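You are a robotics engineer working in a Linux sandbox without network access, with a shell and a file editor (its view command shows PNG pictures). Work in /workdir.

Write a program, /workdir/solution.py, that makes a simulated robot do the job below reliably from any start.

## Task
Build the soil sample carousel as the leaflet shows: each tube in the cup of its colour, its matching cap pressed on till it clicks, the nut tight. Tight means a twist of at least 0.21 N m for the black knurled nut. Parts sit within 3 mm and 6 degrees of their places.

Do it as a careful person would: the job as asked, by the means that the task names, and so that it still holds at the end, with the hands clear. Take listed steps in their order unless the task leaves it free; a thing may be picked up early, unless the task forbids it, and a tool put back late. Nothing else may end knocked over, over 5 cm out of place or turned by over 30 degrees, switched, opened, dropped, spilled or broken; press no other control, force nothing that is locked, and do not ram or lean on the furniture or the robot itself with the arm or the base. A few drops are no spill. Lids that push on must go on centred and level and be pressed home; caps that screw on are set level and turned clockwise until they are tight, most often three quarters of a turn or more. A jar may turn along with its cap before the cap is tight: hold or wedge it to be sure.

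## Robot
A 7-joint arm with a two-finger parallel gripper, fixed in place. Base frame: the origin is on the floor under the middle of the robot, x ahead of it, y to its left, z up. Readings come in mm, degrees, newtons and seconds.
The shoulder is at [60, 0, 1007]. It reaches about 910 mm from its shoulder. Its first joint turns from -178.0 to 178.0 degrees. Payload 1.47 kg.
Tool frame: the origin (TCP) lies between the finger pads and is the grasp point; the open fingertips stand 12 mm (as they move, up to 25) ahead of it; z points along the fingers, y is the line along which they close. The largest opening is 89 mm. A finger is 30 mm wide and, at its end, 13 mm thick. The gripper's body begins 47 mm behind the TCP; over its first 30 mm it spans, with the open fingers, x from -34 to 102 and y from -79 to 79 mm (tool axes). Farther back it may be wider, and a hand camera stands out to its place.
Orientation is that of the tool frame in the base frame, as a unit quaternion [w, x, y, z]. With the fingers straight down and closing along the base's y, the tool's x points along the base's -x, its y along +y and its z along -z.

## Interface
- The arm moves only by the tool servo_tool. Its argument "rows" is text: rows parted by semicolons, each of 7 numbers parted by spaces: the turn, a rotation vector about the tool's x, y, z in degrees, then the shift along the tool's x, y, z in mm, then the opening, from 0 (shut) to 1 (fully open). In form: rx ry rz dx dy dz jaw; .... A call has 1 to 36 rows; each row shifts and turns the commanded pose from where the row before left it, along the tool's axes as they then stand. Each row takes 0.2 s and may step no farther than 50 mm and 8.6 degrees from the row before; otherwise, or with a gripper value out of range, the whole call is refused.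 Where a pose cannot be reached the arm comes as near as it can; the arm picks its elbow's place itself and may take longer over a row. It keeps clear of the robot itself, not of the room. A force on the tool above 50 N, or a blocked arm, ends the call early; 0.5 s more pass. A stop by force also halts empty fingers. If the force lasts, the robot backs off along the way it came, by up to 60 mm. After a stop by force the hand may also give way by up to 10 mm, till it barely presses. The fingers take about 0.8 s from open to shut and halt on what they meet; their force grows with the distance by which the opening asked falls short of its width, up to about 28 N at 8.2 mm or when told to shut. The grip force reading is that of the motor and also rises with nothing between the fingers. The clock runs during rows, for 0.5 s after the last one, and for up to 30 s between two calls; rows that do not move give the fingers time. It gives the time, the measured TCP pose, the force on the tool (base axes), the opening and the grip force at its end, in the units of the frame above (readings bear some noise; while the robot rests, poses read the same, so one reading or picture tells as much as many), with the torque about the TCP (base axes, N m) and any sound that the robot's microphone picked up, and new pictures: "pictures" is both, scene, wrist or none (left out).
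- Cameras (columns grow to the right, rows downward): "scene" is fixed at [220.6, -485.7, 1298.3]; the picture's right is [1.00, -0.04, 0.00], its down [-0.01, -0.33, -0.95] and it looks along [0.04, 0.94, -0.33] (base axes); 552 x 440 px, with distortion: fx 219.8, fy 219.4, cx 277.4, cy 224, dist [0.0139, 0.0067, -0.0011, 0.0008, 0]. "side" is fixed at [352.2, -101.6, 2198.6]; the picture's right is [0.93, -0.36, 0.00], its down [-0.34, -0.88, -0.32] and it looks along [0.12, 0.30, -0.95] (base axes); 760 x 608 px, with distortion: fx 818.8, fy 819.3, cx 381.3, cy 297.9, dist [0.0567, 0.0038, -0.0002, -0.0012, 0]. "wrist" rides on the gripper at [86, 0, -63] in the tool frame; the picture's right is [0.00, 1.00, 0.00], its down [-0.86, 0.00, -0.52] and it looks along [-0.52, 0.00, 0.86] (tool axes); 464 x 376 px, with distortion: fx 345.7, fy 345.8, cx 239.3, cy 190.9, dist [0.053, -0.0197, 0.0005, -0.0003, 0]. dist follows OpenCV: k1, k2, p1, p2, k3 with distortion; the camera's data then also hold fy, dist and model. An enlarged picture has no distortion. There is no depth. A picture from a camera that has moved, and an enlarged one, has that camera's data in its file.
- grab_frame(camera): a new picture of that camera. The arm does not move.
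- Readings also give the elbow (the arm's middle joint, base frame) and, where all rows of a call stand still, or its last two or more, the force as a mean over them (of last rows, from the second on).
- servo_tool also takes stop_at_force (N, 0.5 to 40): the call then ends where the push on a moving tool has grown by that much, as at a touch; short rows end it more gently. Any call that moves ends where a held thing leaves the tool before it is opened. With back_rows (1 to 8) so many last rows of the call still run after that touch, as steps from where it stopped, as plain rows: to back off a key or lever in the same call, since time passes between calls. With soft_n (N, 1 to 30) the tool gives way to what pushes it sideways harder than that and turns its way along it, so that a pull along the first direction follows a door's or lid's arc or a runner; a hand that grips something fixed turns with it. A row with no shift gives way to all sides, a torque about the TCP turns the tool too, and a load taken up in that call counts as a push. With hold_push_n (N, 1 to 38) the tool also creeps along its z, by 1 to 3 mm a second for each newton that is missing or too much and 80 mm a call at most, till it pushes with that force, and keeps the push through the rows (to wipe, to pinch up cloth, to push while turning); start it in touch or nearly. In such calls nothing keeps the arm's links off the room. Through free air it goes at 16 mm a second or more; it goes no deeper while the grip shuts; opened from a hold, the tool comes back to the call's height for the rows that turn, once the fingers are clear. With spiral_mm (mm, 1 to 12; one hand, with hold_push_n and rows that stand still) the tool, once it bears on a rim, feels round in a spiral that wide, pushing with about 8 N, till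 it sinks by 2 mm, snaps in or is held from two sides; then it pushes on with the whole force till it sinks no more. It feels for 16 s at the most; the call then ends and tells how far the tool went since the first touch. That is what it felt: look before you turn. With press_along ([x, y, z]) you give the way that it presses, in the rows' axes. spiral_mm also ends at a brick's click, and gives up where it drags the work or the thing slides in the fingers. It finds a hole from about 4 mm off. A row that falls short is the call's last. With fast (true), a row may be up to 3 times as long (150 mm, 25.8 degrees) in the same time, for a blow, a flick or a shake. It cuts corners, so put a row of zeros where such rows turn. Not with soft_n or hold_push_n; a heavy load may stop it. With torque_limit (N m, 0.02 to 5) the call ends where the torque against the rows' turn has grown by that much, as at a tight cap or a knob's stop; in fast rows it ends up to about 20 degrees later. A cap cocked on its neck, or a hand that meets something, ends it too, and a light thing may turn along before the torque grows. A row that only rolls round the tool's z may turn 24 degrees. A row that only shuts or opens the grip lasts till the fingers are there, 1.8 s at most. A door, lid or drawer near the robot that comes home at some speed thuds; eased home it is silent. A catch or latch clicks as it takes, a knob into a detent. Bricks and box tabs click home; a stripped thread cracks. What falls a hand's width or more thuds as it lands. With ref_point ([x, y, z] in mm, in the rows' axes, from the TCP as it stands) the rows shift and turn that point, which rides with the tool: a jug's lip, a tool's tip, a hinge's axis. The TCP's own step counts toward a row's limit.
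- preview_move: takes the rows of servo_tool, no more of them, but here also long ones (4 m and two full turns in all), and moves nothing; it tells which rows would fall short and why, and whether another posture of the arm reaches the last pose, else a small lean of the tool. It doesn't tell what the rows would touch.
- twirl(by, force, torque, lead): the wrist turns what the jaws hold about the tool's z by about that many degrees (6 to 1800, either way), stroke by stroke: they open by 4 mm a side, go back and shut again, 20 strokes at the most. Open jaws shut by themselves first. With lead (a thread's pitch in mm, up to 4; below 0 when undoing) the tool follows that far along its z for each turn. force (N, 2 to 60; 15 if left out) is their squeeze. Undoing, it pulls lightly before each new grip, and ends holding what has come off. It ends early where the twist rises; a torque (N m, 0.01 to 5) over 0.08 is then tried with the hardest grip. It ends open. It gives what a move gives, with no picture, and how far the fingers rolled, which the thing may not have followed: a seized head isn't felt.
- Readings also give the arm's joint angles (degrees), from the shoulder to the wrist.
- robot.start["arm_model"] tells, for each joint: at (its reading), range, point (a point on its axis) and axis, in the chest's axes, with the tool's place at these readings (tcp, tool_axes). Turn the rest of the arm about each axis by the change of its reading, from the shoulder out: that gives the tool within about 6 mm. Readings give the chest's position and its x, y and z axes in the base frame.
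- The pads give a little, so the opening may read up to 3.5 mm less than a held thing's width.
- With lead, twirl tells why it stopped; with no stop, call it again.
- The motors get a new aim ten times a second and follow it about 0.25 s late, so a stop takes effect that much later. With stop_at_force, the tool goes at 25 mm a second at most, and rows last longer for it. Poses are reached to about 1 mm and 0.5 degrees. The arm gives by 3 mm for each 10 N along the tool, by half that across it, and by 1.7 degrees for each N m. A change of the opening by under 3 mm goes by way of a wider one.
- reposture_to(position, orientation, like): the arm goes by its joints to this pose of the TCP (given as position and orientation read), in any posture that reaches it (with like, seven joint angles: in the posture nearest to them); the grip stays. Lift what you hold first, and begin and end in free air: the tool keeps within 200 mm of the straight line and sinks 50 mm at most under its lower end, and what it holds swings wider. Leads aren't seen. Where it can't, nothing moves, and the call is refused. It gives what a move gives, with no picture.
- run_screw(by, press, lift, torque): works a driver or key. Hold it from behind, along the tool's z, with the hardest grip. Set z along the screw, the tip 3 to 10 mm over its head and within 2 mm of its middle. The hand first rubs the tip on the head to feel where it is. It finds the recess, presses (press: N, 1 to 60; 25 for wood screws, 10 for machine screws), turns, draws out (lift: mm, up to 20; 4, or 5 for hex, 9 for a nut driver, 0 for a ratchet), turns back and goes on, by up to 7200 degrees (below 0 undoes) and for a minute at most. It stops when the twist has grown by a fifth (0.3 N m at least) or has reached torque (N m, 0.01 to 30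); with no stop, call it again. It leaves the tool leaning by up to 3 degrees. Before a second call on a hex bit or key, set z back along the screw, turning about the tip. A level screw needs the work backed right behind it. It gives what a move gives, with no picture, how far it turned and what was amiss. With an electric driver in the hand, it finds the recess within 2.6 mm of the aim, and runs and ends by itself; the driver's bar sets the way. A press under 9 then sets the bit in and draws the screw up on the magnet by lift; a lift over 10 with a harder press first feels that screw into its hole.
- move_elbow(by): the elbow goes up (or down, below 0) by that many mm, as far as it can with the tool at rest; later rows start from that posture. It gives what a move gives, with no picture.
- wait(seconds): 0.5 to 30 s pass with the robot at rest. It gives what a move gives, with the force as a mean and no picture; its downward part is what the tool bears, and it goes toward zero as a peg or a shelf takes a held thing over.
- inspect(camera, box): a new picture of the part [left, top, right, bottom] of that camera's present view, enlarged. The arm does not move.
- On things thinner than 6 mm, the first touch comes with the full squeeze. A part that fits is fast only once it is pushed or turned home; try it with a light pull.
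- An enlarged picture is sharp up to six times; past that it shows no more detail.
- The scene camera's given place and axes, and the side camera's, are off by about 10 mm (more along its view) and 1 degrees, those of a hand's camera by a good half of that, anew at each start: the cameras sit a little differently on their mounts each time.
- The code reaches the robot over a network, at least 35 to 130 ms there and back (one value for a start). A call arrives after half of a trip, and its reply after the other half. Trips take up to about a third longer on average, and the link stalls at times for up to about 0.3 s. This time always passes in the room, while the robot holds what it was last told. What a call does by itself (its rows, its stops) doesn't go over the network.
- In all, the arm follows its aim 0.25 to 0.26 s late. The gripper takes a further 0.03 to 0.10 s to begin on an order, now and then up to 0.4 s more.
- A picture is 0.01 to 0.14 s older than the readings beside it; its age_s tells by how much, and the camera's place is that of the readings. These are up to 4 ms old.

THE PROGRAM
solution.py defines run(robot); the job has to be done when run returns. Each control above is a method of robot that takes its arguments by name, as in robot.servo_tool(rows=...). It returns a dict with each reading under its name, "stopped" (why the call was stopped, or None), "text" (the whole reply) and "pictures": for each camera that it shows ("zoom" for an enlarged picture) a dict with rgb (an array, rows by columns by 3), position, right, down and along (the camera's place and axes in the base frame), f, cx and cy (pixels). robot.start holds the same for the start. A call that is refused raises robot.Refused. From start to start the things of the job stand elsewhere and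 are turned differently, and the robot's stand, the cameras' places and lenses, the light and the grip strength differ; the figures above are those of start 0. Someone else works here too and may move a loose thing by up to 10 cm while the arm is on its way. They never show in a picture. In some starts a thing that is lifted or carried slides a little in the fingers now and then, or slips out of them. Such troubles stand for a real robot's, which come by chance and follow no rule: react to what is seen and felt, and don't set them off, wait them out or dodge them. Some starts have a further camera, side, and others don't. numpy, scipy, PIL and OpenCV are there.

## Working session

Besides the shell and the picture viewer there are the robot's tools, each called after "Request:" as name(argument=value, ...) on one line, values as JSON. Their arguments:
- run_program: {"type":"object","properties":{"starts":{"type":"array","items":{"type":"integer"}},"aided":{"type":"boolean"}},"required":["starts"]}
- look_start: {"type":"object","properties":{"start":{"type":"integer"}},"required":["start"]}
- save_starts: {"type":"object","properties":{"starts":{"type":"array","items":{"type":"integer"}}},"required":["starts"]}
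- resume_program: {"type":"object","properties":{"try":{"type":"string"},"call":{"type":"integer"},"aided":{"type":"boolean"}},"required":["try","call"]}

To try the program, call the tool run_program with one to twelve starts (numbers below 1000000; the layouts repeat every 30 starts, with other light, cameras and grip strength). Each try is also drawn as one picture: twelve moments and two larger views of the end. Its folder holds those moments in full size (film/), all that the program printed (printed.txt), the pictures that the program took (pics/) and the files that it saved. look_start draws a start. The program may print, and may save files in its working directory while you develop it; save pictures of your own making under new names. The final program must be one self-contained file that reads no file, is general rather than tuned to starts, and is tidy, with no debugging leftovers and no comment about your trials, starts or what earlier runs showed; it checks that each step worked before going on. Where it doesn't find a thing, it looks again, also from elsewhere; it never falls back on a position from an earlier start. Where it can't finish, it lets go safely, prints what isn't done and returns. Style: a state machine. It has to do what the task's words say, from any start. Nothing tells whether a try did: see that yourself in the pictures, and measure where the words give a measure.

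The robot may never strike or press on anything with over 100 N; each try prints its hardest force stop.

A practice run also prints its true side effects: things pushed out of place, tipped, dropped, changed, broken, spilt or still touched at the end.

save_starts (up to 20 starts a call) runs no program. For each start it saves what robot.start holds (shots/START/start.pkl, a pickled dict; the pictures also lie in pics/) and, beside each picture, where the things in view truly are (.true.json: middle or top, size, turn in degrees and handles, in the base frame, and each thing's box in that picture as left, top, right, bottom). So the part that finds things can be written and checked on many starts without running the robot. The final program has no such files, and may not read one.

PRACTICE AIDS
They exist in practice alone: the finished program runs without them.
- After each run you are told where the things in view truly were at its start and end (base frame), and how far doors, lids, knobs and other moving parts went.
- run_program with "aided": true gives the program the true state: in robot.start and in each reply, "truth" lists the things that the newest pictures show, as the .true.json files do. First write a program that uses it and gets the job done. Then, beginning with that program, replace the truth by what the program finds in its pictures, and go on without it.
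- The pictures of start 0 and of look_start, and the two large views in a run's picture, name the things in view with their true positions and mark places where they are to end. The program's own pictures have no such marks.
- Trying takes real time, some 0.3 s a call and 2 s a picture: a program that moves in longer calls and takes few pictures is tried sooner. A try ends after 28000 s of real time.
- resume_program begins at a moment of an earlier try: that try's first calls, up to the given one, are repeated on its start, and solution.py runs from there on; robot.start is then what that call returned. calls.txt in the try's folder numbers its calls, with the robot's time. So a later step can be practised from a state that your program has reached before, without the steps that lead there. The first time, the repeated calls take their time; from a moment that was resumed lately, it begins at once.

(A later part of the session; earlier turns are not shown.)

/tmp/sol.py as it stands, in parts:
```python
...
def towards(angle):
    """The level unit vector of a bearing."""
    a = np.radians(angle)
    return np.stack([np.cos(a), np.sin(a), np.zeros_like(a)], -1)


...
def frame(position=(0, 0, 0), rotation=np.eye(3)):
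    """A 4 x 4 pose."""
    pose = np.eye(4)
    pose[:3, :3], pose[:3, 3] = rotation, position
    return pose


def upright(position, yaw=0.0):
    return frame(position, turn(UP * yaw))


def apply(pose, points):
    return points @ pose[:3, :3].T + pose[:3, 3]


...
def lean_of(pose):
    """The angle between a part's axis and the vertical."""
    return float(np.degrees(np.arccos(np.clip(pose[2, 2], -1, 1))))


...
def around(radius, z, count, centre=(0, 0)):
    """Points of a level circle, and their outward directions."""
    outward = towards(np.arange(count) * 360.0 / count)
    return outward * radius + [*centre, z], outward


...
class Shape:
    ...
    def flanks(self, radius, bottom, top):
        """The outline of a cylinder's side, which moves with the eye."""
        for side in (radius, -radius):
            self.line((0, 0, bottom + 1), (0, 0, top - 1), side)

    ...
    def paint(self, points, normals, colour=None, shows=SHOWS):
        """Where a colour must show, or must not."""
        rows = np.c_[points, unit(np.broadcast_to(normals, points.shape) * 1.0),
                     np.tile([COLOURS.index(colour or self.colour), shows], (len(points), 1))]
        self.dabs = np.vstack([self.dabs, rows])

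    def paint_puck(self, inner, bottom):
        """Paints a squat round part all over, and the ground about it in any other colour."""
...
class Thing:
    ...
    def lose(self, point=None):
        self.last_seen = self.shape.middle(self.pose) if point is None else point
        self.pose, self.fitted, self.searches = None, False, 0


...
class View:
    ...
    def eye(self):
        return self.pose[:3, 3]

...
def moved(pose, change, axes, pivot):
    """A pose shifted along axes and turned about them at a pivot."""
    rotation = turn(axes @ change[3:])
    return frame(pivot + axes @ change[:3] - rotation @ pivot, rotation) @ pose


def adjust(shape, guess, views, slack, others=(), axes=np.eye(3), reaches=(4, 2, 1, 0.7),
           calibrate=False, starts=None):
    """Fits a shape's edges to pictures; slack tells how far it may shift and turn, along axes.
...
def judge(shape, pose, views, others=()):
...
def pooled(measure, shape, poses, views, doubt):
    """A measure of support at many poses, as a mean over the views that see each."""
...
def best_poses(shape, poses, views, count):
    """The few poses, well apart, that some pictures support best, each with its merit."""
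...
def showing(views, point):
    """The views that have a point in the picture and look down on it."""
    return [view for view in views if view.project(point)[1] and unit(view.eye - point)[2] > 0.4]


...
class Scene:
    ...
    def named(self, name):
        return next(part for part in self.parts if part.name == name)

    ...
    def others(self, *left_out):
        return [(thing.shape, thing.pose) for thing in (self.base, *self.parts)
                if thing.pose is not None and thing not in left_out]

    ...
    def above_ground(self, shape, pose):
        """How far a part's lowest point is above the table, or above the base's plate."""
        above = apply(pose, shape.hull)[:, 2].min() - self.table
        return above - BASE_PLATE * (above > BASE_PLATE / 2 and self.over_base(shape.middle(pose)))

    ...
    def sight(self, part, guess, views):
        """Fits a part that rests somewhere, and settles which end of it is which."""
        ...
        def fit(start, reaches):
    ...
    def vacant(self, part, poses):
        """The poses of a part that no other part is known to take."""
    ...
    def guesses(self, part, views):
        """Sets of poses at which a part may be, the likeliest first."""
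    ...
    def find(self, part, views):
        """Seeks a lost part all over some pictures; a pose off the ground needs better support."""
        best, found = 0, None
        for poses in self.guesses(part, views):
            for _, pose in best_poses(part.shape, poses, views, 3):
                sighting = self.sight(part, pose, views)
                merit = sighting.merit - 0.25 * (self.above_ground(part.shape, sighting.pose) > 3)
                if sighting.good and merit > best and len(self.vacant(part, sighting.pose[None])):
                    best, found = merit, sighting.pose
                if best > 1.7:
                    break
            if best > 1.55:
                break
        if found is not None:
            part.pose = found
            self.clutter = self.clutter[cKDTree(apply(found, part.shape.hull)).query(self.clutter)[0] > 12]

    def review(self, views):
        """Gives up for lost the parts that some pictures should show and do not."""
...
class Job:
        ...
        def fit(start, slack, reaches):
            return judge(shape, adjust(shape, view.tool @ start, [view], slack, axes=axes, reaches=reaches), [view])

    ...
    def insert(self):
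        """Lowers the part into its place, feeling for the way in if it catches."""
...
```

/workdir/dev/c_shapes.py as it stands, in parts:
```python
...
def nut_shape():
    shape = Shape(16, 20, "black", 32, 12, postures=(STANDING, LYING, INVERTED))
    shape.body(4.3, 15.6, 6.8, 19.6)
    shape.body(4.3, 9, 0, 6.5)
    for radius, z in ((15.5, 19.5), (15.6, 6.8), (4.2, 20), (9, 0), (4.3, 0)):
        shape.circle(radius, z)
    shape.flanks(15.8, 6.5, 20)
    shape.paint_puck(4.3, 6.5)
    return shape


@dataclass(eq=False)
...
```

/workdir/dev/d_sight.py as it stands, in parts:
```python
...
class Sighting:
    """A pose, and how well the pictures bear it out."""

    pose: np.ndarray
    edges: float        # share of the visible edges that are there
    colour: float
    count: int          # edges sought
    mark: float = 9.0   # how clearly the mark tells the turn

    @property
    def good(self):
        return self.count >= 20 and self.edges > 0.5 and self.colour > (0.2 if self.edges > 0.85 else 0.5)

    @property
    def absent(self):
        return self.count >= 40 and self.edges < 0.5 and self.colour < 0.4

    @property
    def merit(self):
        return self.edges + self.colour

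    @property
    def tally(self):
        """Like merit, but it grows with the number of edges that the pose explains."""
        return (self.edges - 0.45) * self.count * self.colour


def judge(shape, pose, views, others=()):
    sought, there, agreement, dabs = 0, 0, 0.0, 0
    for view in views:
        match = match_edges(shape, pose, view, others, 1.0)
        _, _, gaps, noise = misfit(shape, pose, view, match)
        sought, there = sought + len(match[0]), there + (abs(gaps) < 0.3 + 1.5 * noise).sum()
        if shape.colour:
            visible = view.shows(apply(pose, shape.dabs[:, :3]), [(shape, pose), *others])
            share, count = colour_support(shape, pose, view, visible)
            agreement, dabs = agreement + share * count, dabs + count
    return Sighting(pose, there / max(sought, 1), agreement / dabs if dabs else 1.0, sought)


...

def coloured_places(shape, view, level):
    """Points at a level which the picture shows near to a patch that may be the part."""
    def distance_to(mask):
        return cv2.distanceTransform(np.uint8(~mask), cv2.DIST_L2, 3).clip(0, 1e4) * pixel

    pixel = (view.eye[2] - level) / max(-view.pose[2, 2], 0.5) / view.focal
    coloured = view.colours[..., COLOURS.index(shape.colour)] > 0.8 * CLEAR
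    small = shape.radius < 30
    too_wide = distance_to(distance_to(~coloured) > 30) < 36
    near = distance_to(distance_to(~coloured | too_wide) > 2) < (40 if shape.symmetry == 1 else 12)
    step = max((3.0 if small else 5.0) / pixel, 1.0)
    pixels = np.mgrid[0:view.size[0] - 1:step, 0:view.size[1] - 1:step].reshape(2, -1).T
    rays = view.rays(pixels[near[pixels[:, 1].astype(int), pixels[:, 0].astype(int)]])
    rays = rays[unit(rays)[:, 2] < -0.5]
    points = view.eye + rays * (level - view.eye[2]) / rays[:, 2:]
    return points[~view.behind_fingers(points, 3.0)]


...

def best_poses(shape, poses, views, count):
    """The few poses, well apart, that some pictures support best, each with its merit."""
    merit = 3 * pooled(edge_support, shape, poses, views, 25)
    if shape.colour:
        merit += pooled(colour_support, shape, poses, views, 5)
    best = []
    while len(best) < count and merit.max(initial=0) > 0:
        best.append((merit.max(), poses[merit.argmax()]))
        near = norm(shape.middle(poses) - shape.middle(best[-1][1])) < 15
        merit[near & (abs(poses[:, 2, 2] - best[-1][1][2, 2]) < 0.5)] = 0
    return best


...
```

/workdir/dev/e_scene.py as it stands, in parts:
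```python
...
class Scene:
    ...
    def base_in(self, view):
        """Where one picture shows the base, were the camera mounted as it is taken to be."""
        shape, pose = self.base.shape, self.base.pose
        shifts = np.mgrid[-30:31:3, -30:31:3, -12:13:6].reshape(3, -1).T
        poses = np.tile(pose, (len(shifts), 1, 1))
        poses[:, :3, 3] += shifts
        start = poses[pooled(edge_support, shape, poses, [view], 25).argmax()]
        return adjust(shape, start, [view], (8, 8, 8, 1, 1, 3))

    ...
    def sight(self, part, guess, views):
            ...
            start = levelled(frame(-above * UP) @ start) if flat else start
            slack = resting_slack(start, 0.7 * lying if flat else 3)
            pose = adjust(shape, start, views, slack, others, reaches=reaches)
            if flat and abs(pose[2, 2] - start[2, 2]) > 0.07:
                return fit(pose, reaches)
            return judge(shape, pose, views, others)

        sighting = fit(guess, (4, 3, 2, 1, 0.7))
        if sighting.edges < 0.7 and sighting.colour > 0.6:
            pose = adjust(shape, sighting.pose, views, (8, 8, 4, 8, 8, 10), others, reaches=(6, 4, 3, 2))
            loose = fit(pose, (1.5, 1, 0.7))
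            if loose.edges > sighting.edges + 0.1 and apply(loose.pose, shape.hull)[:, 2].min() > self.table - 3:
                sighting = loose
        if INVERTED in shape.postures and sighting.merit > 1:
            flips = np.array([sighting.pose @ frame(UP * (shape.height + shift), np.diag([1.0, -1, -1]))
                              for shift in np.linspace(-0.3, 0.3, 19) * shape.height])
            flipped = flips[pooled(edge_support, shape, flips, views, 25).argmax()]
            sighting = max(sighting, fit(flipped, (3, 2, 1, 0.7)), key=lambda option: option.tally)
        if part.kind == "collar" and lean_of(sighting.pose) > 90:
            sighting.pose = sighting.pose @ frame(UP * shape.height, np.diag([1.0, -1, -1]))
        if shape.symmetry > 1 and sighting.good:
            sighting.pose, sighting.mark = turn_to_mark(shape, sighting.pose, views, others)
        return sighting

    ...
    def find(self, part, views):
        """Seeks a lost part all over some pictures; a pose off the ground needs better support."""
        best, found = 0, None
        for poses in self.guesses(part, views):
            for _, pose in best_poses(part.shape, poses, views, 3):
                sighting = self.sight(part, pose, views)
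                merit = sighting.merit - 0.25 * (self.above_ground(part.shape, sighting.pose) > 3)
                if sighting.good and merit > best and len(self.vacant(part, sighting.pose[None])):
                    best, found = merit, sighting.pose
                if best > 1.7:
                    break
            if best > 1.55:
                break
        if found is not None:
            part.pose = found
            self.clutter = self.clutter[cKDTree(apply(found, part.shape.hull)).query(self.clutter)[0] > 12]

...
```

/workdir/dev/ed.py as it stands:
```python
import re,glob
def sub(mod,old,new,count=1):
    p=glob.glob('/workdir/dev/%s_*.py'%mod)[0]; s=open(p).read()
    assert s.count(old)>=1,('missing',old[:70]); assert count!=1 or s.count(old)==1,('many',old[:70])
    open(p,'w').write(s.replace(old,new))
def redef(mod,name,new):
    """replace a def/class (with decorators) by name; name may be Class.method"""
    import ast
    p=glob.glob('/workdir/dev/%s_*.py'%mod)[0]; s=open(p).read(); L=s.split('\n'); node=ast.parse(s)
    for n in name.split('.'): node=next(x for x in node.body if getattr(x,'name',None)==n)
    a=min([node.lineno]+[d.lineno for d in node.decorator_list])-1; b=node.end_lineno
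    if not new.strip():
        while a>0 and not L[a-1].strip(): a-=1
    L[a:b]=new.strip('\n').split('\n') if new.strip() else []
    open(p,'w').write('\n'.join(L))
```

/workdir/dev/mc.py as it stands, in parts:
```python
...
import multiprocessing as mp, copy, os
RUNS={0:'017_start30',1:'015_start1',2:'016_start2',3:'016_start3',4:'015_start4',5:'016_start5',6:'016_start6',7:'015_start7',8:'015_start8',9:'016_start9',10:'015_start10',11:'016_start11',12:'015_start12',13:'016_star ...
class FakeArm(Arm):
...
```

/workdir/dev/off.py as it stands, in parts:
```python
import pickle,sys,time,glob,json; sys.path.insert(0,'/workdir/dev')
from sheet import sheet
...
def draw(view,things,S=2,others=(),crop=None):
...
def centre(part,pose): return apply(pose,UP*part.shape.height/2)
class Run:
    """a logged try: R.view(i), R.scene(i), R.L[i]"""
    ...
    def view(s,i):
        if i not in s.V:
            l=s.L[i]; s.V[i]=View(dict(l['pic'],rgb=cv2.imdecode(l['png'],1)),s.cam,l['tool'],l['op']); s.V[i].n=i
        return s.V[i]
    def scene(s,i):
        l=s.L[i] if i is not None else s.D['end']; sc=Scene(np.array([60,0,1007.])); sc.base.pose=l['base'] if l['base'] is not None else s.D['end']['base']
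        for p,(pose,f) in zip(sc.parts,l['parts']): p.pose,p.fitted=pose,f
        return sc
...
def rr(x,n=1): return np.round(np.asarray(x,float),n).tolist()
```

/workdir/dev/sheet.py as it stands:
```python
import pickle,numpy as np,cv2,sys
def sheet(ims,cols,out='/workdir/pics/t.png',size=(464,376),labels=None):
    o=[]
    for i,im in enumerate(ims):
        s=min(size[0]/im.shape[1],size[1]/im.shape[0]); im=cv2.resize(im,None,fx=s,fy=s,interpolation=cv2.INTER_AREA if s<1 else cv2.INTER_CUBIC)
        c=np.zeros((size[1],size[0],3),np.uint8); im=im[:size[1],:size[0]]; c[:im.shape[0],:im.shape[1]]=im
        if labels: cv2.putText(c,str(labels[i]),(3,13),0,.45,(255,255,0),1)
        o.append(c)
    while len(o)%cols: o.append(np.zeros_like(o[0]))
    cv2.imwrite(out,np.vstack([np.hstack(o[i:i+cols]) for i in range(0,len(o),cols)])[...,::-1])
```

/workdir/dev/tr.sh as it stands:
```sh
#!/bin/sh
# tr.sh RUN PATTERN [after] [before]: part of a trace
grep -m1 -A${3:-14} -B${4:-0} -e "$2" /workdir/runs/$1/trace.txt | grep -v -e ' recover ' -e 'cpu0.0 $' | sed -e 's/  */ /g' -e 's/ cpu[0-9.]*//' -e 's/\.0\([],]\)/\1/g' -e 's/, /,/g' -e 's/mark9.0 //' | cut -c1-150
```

```bash
cd /workdir && cat > /tmp/e7.py <<'E'
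import sys; sys.path.insert(0,'/workdir/dev')
from ed import *
sub('e','''                merit = sighting.merit - 0.25 * (self.above_ground(part.shape, sighting.pose) > 3)
                if sighting.good and merit > best and len(self.vacant(part, sighting.pose[None])):
''','''                aloft = self.above_ground(part.shape, sighting.pose) > 3
                merit = sighting.merit - 0.2 * aloft
                if sighting.good and merit > best and (aloft or len(self.vacant(part, sighting.pose[None]))):
''')
E
python3 /tmp/e7.py; cd dev; export OMP_NUM_THREADS=1 OPENBLAS_NUM_THREADS=1; python3 tref.py 017_start19 017_start30 2>&1 | cut -c1-330; cat > /tmp/p.py <<'E'
import sys; sys.path.insert(0,'/workdir/dev')
from off import *
ims=[]
for name,i0,pn in (('017_start19',83,'red cap'),('017_start37',44,'collar'),('018_start34',65,'nut')):
    R=Run(name); g=[i for i in range(i0,i0+4) if R.L[i]['state']=='search']; V=[R.view(i) for i in g]; sc=R.scene(i0); p=sc.named(pn); print(name,[R.L[i]['truth'].get(pn,{}).get('centre') for i in g])
    for k,poses in enumerate(sc.guesses(p,V)):
        for m,pose in best_poses(p.shape,poses,V,3):
            s=sc.sight(p,pose,V); print('  set',k,rr(centre(p,s.pose),0),'lean %.0f e%.2f c%.2f n%d'%(lean_of(s.pose),s.edges,s.colour,s.count))
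    sc.find(p,V); ims+=[draw(v,[(p.shape,p.pose)],3,others=sc.others(p),crop=4) for v in V][:4]
sheet(ims,4,size=(220,220))
E
python3 /tmp/p.py
```

```text
017_start19 n8 v83 red cap err[4.7, 72.0, -89.7] lean 92/90; v95 red cap err[-51.3, 40.1, -111.8] lean 83/90; v115 yellow tube NONE [487.0, 396.0, 842.0] 0 seen4; v183 yellow tube NONE [487.0, 396.0, 842.0] 0 seen4
017_start30 n7 v114 star NONE [528.0, 366.0, 897.0] 2 seen4; v118 yellow tube NONE [523.0, 363.0, 842.0] 0 seen4
017_start19 [[491.0, 424.0, 867.0], [491.0, 424.0, 867.0], [491.0, 424.0, 867.0], [491.0, 424.0, 867.0]]
  set 0 [409.0, 620.0, 747.0] lean 0 e0.36 c0.07 n45
  set 0 [382.0, 612.0, 747.0] lean 0 e0.12 c0.02 n64
  set 0 [548.0, 445.0, 747.0] lean 0 e0.30 c0.06 n196
  set 1 [545.0, 446.0, 761.0] lean 92 e0.73 c0.08 n255
  set 1 [410.0, 606.0, 755.0] lean 92 e0.17 c0.11 n48
  set 1 [563.0, 702.0, 755.0] lean 88 e0.61 c0.81 n36
  set 2 [491.0, 424.0, 867.0] lean 90 e0.79 c0.84 n344
  set 2 [545.0, 445.0, 792.0] lean 92 e0.63 c0.06 n251
  set 2 [496.0, 496.0, 777.0] lean 92 e0.82 c1.00 n125
017_start37 [[534.0, 277.0, 749.0], [534.0, 277.0, 749.0], [534.0, 277.0, 749.0], [534.0, 277.0, 749.0]]
  set 0 [530.0, 274.0, 744.0] lean 0 e0.39 c0.58 n288
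  set 0 [307.0, 572.0, 744.0] lean 0 e0.43 c0.39 n65
  set 0 [533.0, 713.0, 744.0] lean 0 e0.68 c0.50 n38
  set 1 [431.0, 401.0, 803.0] lean 0 e0.35 c0.00 n246
  set 2 [317.0, 566.0, 754.0] lean 86 e0.53 c0.38 n120
  set 2 [524.0, 278.0, 757.0] lean 87 e0.44 c0.50 n241
  set 2 [670.0, 504.0, 754.0] lean 89 e0.45 c0.32 n170
  set 3 [530.0, 278.0, 765.0] lean 0 e0.35 c0.42 n299
  set 3 [322.0, 563.0, 766.0] lean 0 e0.37 c0.48 n139
  set 3 [360.0, 545.0, 806.0] lean 86 e0.45 c0.29 n120
018_start34 [[501.0, 185.0, 755.0], [501.0, 185.0, 755.0], [501.0, 185.0, 755.0]]
  set 0 [502.0, 190.0, 750.0] lean 0 e0.59 c0.81 n251
  set 0 [600.0, 399.0, 750.0] lean 0 e0.47 c0.41 n86
  set 0 [475.0, 407.0, 756.0] lean 0 e0.57 c0.48 n129
  set 1 [502.0, 190.0, 756.0] lean 91 e0.77 c0.90 n291
  set 1 [475.0, 408.0, 761.0] lean 95 e0.61 c0.45 n139
  set 1 [476.0, 416.0, 755.0] lean 90 e0.59 c0.54 n113
  set 2 [490.0, 394.0, 778.0] lean 86 e0.59 c0.57 n186
  set 2 [498.0, 382.0, 793.0] lean 99 e0.57 c0.58 n183
  set 2 [509.0, 377.0, 807.0] lean 91 e0.36 c0.49 n143
```

View /workdir/pics/t.png

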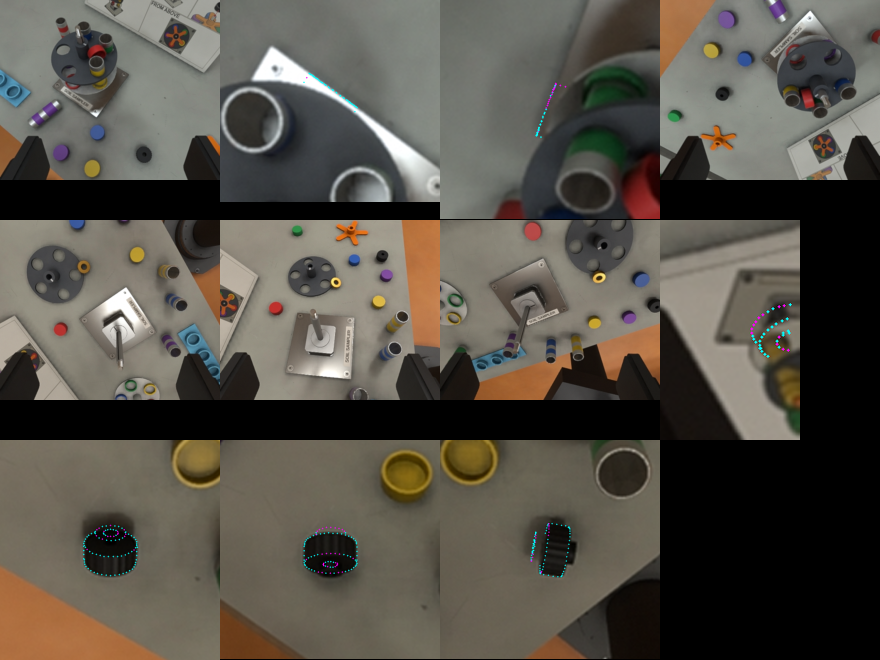

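```bash
cd /workdir && cat > /tmp/e8.py <<'E'
import sys; sys.path.insert(0,'/workdir/dev')
from ed import *
sub('d','''    count: int          # edges sought
''','''    count: int          # edges sought
    dabs: int = 0       # points at which the colour was seen
''')
sub('d','''        return self.edges + self.colour
''','''        return self.edges + self.colour * self.dabs / (self.dabs + 2)
''')
sub('d','agreement / dabs if dabs else 1.0, sought)','agreement / dabs if dabs else 1.0, sought, dabs)')
sub('c','''    shape.paint_puck(4.3, 6.5)
''','''    shape.paint_puck(4.3, 6.5)
    shape.paint(*around(9, 2, 8))
    shape.flanks(9, -1, 7)
''')
sub('d','''def coloured_places(''','''def propped_poses(shape, pose):
    """Poses near to one in which the part is propped up on one side, its lowest point as high as before."""
    middle, poses = shape.middle(pose), []
    for lift, way in product((3, 6, 10, 16, 26), towards(np.arange(0, 360, 30.0))):
        lean = np.degrees(np.arctan2(lift, max(1.5 * shape.radius, 0.8 * shape.height)))
        poses.append(moved(pose, np.r_[0, 0, 0, lean * way], np.eye(3), middle))
        poses[-1][2, 3] += apply(pose, shape.hull)[:, 2].min() - apply(poses[-1], shape.hull)[:, 2].min()
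    shifts = np.array([frame((x, y, 0)) for x, y in product(range(-6, 7, 2), repeat=2)])
    return (shifts[:, None] @ np.array(poses)).reshape(-1, 4, 4)


def coloured_places(''')
sub('e','''        if sighting.edges < 0.7 and sighting.colour > 0.6:
            pose = adjust(shape, sighting.pose, views, (8, 8, 4, 8, 8, 10), others, reaches=(6, 4, 3, 2))
''','''        if sighting.edges < 0.75 and sighting.colour > 0.4:
            pose = likeliest(shape, propped_poses(shape, sighting.pose), views)
            pose = adjust(shape, pose, views, (8, 8, 4, 8, 8, 10), others, reaches=(4, 3, 2))
''')
sub('e','''            flipped = flips[pooled(edge_support, shape, flips, views, 25).argmax()]
            sighting = max(sighting, fit(flipped, (3, 2, 1, 0.7)), key=lambda option: option.tally)''','''            sighting = max(sighting, fit(likeliest(shape, flips, views), (3, 2, 1, 0.7)),
                           key=lambda option: option.tally)''')
sub('e','np.linspace(-0.3, 0.3, 19)','np.linspace(-0.4, 0.4, 25)')
sub('e','''        start = poses[pooled(edge_support, shape, poses, [view], 25).argmax()]
        return adjust(shape, start, [view], (8, 8, 8, 1, 1, 3))''','''        return adjust(shape, likeliest(shape, poses, [view]), [view], (8, 8, 8, 1, 1, 3))''')
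sub('d','''def best_poses(''','''def likeliest(shape, poses, views):
    """The pose whose edges some pictures support best."""
    return poses[pooled(edge_support, shape, poses, views, 25).argmax()]


def best_poses(''')
sub('e','best, found = 0, None','best, found = 1.0, None')
E
python3 /tmp/e8.py; cd dev; export OMP_NUM_THREADS=1 OPENBLAS_NUM_THREADS=1; time python3 tref.py 017 018 2>&1 | cut -c1-330; sh tr.sh 017_start30 "v113" 22 3 | head -40
```

```text
017_start15 n10 
017_start18 n3 v64 cup plate NONE [433.0, 539.0, 765.0] 142 seen4
017_start19 n8 v115 yellow tube NONE [487.0, 396.0, 842.0] 0 seen4; v183 yellow tube NONE [487.0, 396.0, 842.0] 0 seen4
017_start2 n12 v46 purple cap err[1.3, 1.9, -3.9] lean 180/180; v84 cup plate NONE [312.0, 636.0, 776.0] 14 seen0; v138 guide plate err[-0.3, -0.6, -3.0] lean 0/3
017_start30 n7 v114 star NONE [528.0, 366.0, 897.0] 2 seen4; v118 yellow tube NONE [523.0, 363.0, 842.0] 0 seen4
017_start31 n3 
017_start34 n5 
017_start37 n3 v44 collar err[-1.0, 436.2, -4.6] lean 0/20; v84 cup plate NONE [-72.0, 709.0, 762.0] 180 seen0
017_start38 n6 v120 nut NONE [917.0, 32.0, 750.0] 0 seen1
017_start40 n1 
017_start42 n6 v49 cup plate err[1.1, 0.3, -3.0] lean 0/3
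017_start6 n1 
018_start31 n1 
018_start34 n1 
018_start37 n0 
018_start40 n2 
018_start43 n5 
018_start45 n6 v43 collar NONE [305.0, 492.0, 744.0] 0 seen1
1210 c817 v112 grasp star op 23.8 f28
 hold ok=True e0.99 c0.97 d[0.27,0.02,0.2] rot[-0.1,0,0.1] err [3.9,3.3,-0.4] tilt 0
1226 c827 v112 set_down star 
1226 c827 v113 choose star pick [632,236,772,70,0] m13.0 
 sight e0.96 c0.99 n189 mark3.1 moved [-0.1,-0.5,-0] lean 0 err [3,2.6,-0] -0
1240 c837 v113 approach star 
1250 c842 v114 grasp star op 23.9 f27
 INJECT drop star [528,369,1002,76,0]
 HEARD thud
1258 c847 v114 carry star !! Trouble('the star slipped out of the fingers')
 REVIEW lost yellow tube [522,362,842] truth [523,363,842]
 FIND yellow tube None truth ([523,363,842],0)
 FIND star None truth ([528,366,897],2)
1288 c871 v114 search star 
 FIND yellow tube None truth ([523,363,842],0)
 FIND star ([532,369,896],2) truth ([528,366,897],2)
1324 c891 v118 search yellow tube 
1423 c987 v122 survey nut 
1423 c987 v152 take_stock nut missing [] clutter 930
1423 c987 v152 choose star pick [531,370,919,250,0] m5.4 
 sight e0.98 c0.98 n185 mark2.9 moved [0.3,0.1,0.2] lean 2 err [3.9,3.6,-0.4] -0
real	2m14.619s
user	4m22.272s
sys	0m1.031s
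```

```bash
cd /workdir && cat > /tmp/e9.py <<'E'
import sys; sys.path.insert(0,'/workdir/dev')
from ed import *
redef('e','Scene.review','''    def review(self, views):
        """Gives up for lost the parts that some pictures should show and do not.

        Those on the carousel are only asked for while nothing can be hiding them.
        """
        hidden = self.named("star").fitted or any(part.pose is None for part in self.parts)
        for part in self.parts:
            if part.pose is not None and not (part.fitted and (part.on_spindle or hidden)):
                seen = showing(views, part.shape.middle(part.pose))
                if judge(part.shape, part.pose, seen, self.others(part)).absent:
                    print(f"the {part.name} is no longer where it was")
                    part.lose()
''')
E
python3 /tmp/e9.py; cd dev; export OMP_NUM_THREADS=1 OPENBLAS_NUM_THREADS=1; cat > /tmp/p.py <<'E'
import sys; sys.path.insert(0,'/workdir/dev')
from off import *
R=Run('017_start37'); g=range(44,48); V=[R.view(i) for i in g]; sc=R.scene(44); p=sc.named('collar'); sh=p.shape; O=sc.others(p)
g0=upright((530,274,740)); V=showing(V,g0[:3,3]); s=sc.sight(p,g0,V); print(rr(centre(p,s.pose)),lean_of(s.pose),s.edges,s.colour,s.count,s.dabs)
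P=propped_poses(sh,g0); e=pooled(edge_support,sh,P,V,25); ims=[]
for k in np.argsort(-e)[:3]:
    q=adjust(sh,P[k],V,(8,8,4,8,8,10),O,reaches=(4,3,2)); q2=adjust(sh,P[k],V,(3,3,2,5,5,0),O,reaches=(2,1.5,1,.7)); s=judge(sh,q2,V,O)
    print('%.2f'%e[k],rr(centre(p,P[k])),round(lean_of(P[k])),'->',rr(centre(p,q)),round(lean_of(q)),'|',rr(centre(p,q2)),round(lean_of(q2)),'%.2f %.2f'%(s.edges,s.colour))
    if not ims: ims=[draw(v,[(sh,q2)],4,others=O,crop=2) for v in V]
sheet(ims,4,size=(220,220))
E
python3 /tmp/p.py
```

```text
[534.4, 277.3, 748.9] 20.029722216730363 0.76 0.6179062206397047 300 42
0.57 [534.0, 276.0, 750.1] 25 -> [534.3, 277.3, 748.8] 21 | [534.6, 276.9, 749.2] 23 0.69 0.61
0.57 [534.0, 276.0, 750.0] 25 -> [534.5, 277.0, 749.0] 19 | [534.5, 276.3, 749.6] 23 0.58 0.62
0.57 [534.0, 276.0, 748.2] 16 -> [534.5, 277.2, 748.9] 19 | [533.5, 276.9, 749.5] 14 0.72 0.62
```

View /workdir/pics/t.png

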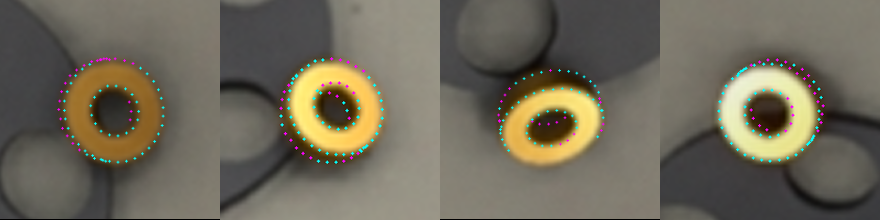

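```bash
cd /workdir && cat > /tmp/e10.py <<'E'
import sys; sys.path.insert(0,'/workdir/dev')
from ed import *
sub('d','return self.edges + self.colour * self.dabs / (self.dabs + 2)','return self.edges * self.count / (self.count + 8) + self.colour * self.dabs / (self.dabs + 2)')
E
python3 /tmp/e10.py; for s in 15 18; do sh dev/tr.sh 017_start$s "spot is not free" 8 6; echo; done; sh dev/tr.sh 017_start2 "mm short" 14 9; echo; sh dev/tr.sh 017_start15 "get down" 5 5
```

```text
 332 c234 v48 search purple cap 
 332 c234 v51 choose yellow tube pick [393,465,771,-135,20] m6.4 spot [344,412] slant 0 h120
 sight e0.93 c0.99 n175 moved [0.8,0.2,0.2] lean 90 err [-0,0.7,-0.2] 0
 343 c239 v51 approach yellow tube 
 353 c244 v52 grasp yellow tube op 25.2 f28
 hold ok=True e0.98 c0.87 d[-0.02,-0.06,0] rot[-0,-0.2,0] err [-0.5,0.8,1] tilt 1
 368 c253 v52 set_down yellow tube !! Trouble('the spot is not free')
 INJECT drop yellow tube [336,427,910,-240,-70]
 375 c258 v53 set_down yellow tube !! Trouble('the yellow tube slipped out of the fingers')
 REVIEW lost purple cap [423,482,747] truth [468,508,747]
 FIND yellow tube ([373,489,753],90) truth ([373,489,753],90)
 FIND purple cap ([469,508,747],0) truth ([468,508,747],0)

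 310 c215 v48 set_down red tube 
 310 c215 v49 choose yellow cap pick [543,500,769,220,-10] m8.7 spot [344,420] slant 0 h0
 sight e0.94 c0.98 n66 moved [-0.2,-0.3,0] lean 0 err [-0.3,-0,-0.1] 0
 325 c222 v49 approach yellow cap 
 335 c227 v50 grasp yellow cap op 31.9 f28
 hold ok=True e0.98 c0.98 d[0.32,-0.01,0.16] rot[0,0.2,-0] err [0.5,-0.5,-0.2] tilt 0
 351 c237 v50 set_down yellow cap !! Trouble('the spot is not free')
 hold ok=True e0.98 c0.98 d[-0.8,-0.01,-0.11] rot[-0,0.2,0.1] err [0.1,0.7,-1.1] tilt 1
 374 c250 v51 set_down yellow cap 
 374 c250 v52 choose purple cap pick [414,467,769,260,-10] m3.9 spot [344,412] slant 0 h0
 sight e1.00 c0.98 n66 moved [0,0.3,0] lean 0 err [-0.2,-0.2,-0.1] 0
 388 c258 v52 approach purple cap 
 398 c263 v53 grasp purple cap op 31.0 f28
 INJECT drop purple cap [386,447,889,-64,-10]

2213 c1440 v199 choose star pick [640,220,772,80,0] m13.0 
 sight e0.99 c0.99 n189 mark2.7 moved [0.7,-0,-0] lean 0 err [1.6,4.1,-0] -0
2220 c1447 v199 approach star 
2230 c1452 v200 grasp star op 23.4 f24
2236 c1455 v200 carry star 
 hold ok=True e0.52 c0.98 d[0.19,0.03,0.04] rot[0,-0,0.8] err [3.4,3.5,2.3] tilt 0
2239 c1458 v200 align star 
 PRESS at left 3.2 7 ['spiral_mm'] went [-0.4,-0.9,0.1]: stopped in row 3: it sank and bears again,or is held from two sides; 
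 PRESS at left 3.3 6 ['turns'] went [0.3,0.2,-0.1]: 
2254 c1461 v201 insert star left 3.2 heard !! Trouble('the star stops 3 mm short of its place')
 hold ok=True e0.54 c0.97 d[0.36,-0,0.1] rot[-0,-0.2,-0.8] err [-4.1,-0.9,3] tilt 1
2274 c1473 v201 set_down star 
2274 c1473 v202 choose star pick [640,220,772,70,0] m13.0 
 sight e0.99 c0.99 n189 mark3.0 moved [0.2,-0.1,-0] lean 0 err [-3.9,-1,-0] 0
2285 c1481 v202 approach star 
2295 c1486 v203 grasp star op 24.1 f24
2308 c1494 v203 carry star 
 hold ok=True e1.00 c0.88 d[-0.1,0,-0.32] rot[-0,-0,0] err [3.3,2.6,0.6] tilt 0
2310 c1497 v203 align star 
2313 c1498 v204 insert star left 0.4 heard 
 fitted star e0.99 c0.98 n185 off [0.2,0.3,0.4]
2318 c1503 v204 check star off [0.2,0.3,0.4] yaw -0.1 lean 0.0

 hold ok=True e0.98 c0.89 d[0.09,-0.06,0.15] rot[0.1,-0.2,-0] err [-0,0.2,0.5] tilt 0
 292 c207 v46 set_down blue tube 
 292 c207 v47 choose purple cap pick [423,482,767,330,0] m12.7 spot [232,612] slant 0 h10
 sight e1.00 c0.98 n66 moved [0.2,0.3,0] lean 0 err [0.5,0.2,-0.1] 0
 306 c214 v47 approach purple cap 
 313 c217 v48 grasp purple cap op 42.4 f1 !! Trouble('the fingers did not get down to the purple cap')
 REVIEW lost yellow tube [344,412,777] truth [371,441,753]
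 FIND yellow tube ([370,442,752],90) truth ([371,441,753],90)
 FIND purple cap ([423,482,747],0) truth ([423,482,747],0)
```

```bash
cd /workdir && ls && wc -l dev/*.py && cat dev/build.sh && cat dev/cfg.py
```

```text
dev
pics
runs
shots
solution.py
start0
   130 dev/a_geom.py
   163 dev/b_arm.py
    62 dev/bundle.py
   271 dev/c_shapes.py
     1 dev/cfg.py
   410 dev/d_sight.py
   257 dev/e_scene.py
    15 dev/ed.py
   374 dev/f_plan.py
   488 dev/g_job.py
    67 dev/mc.py
    73 dev/meas.py
    46 dev/meas2.py
    76 dev/mini.py
    53 dev/off.py
    10 dev/sheet.py
    10 dev/t.py
    19 dev/t1.py
    11 dev/t2.py
    19 dev/tfind.py
    28 dev/tplan.py
    22 dev/tref.py
    34 dev/tstock.py
    32 dev/x1.py
   142 dev/zdev.py
  2813 total
#!/bin/sh
# build.sh [dev] [extra files]
cd /workdir/dev; cat [a-z]_*.py > ../solution.py; if [ "$1" = dev ]; then shift; cat zdev.py "$@" >> ../solution.py; fi; python3 -m py_compile ../solution.py; rm -rf ../__pycache__; wc -l ../solution.py
SCRAMBLE.update({'yellow cap':180,'nut':180,'collar':90,'green tube':180,'red cap':90}); ONLY_PREP=True
```

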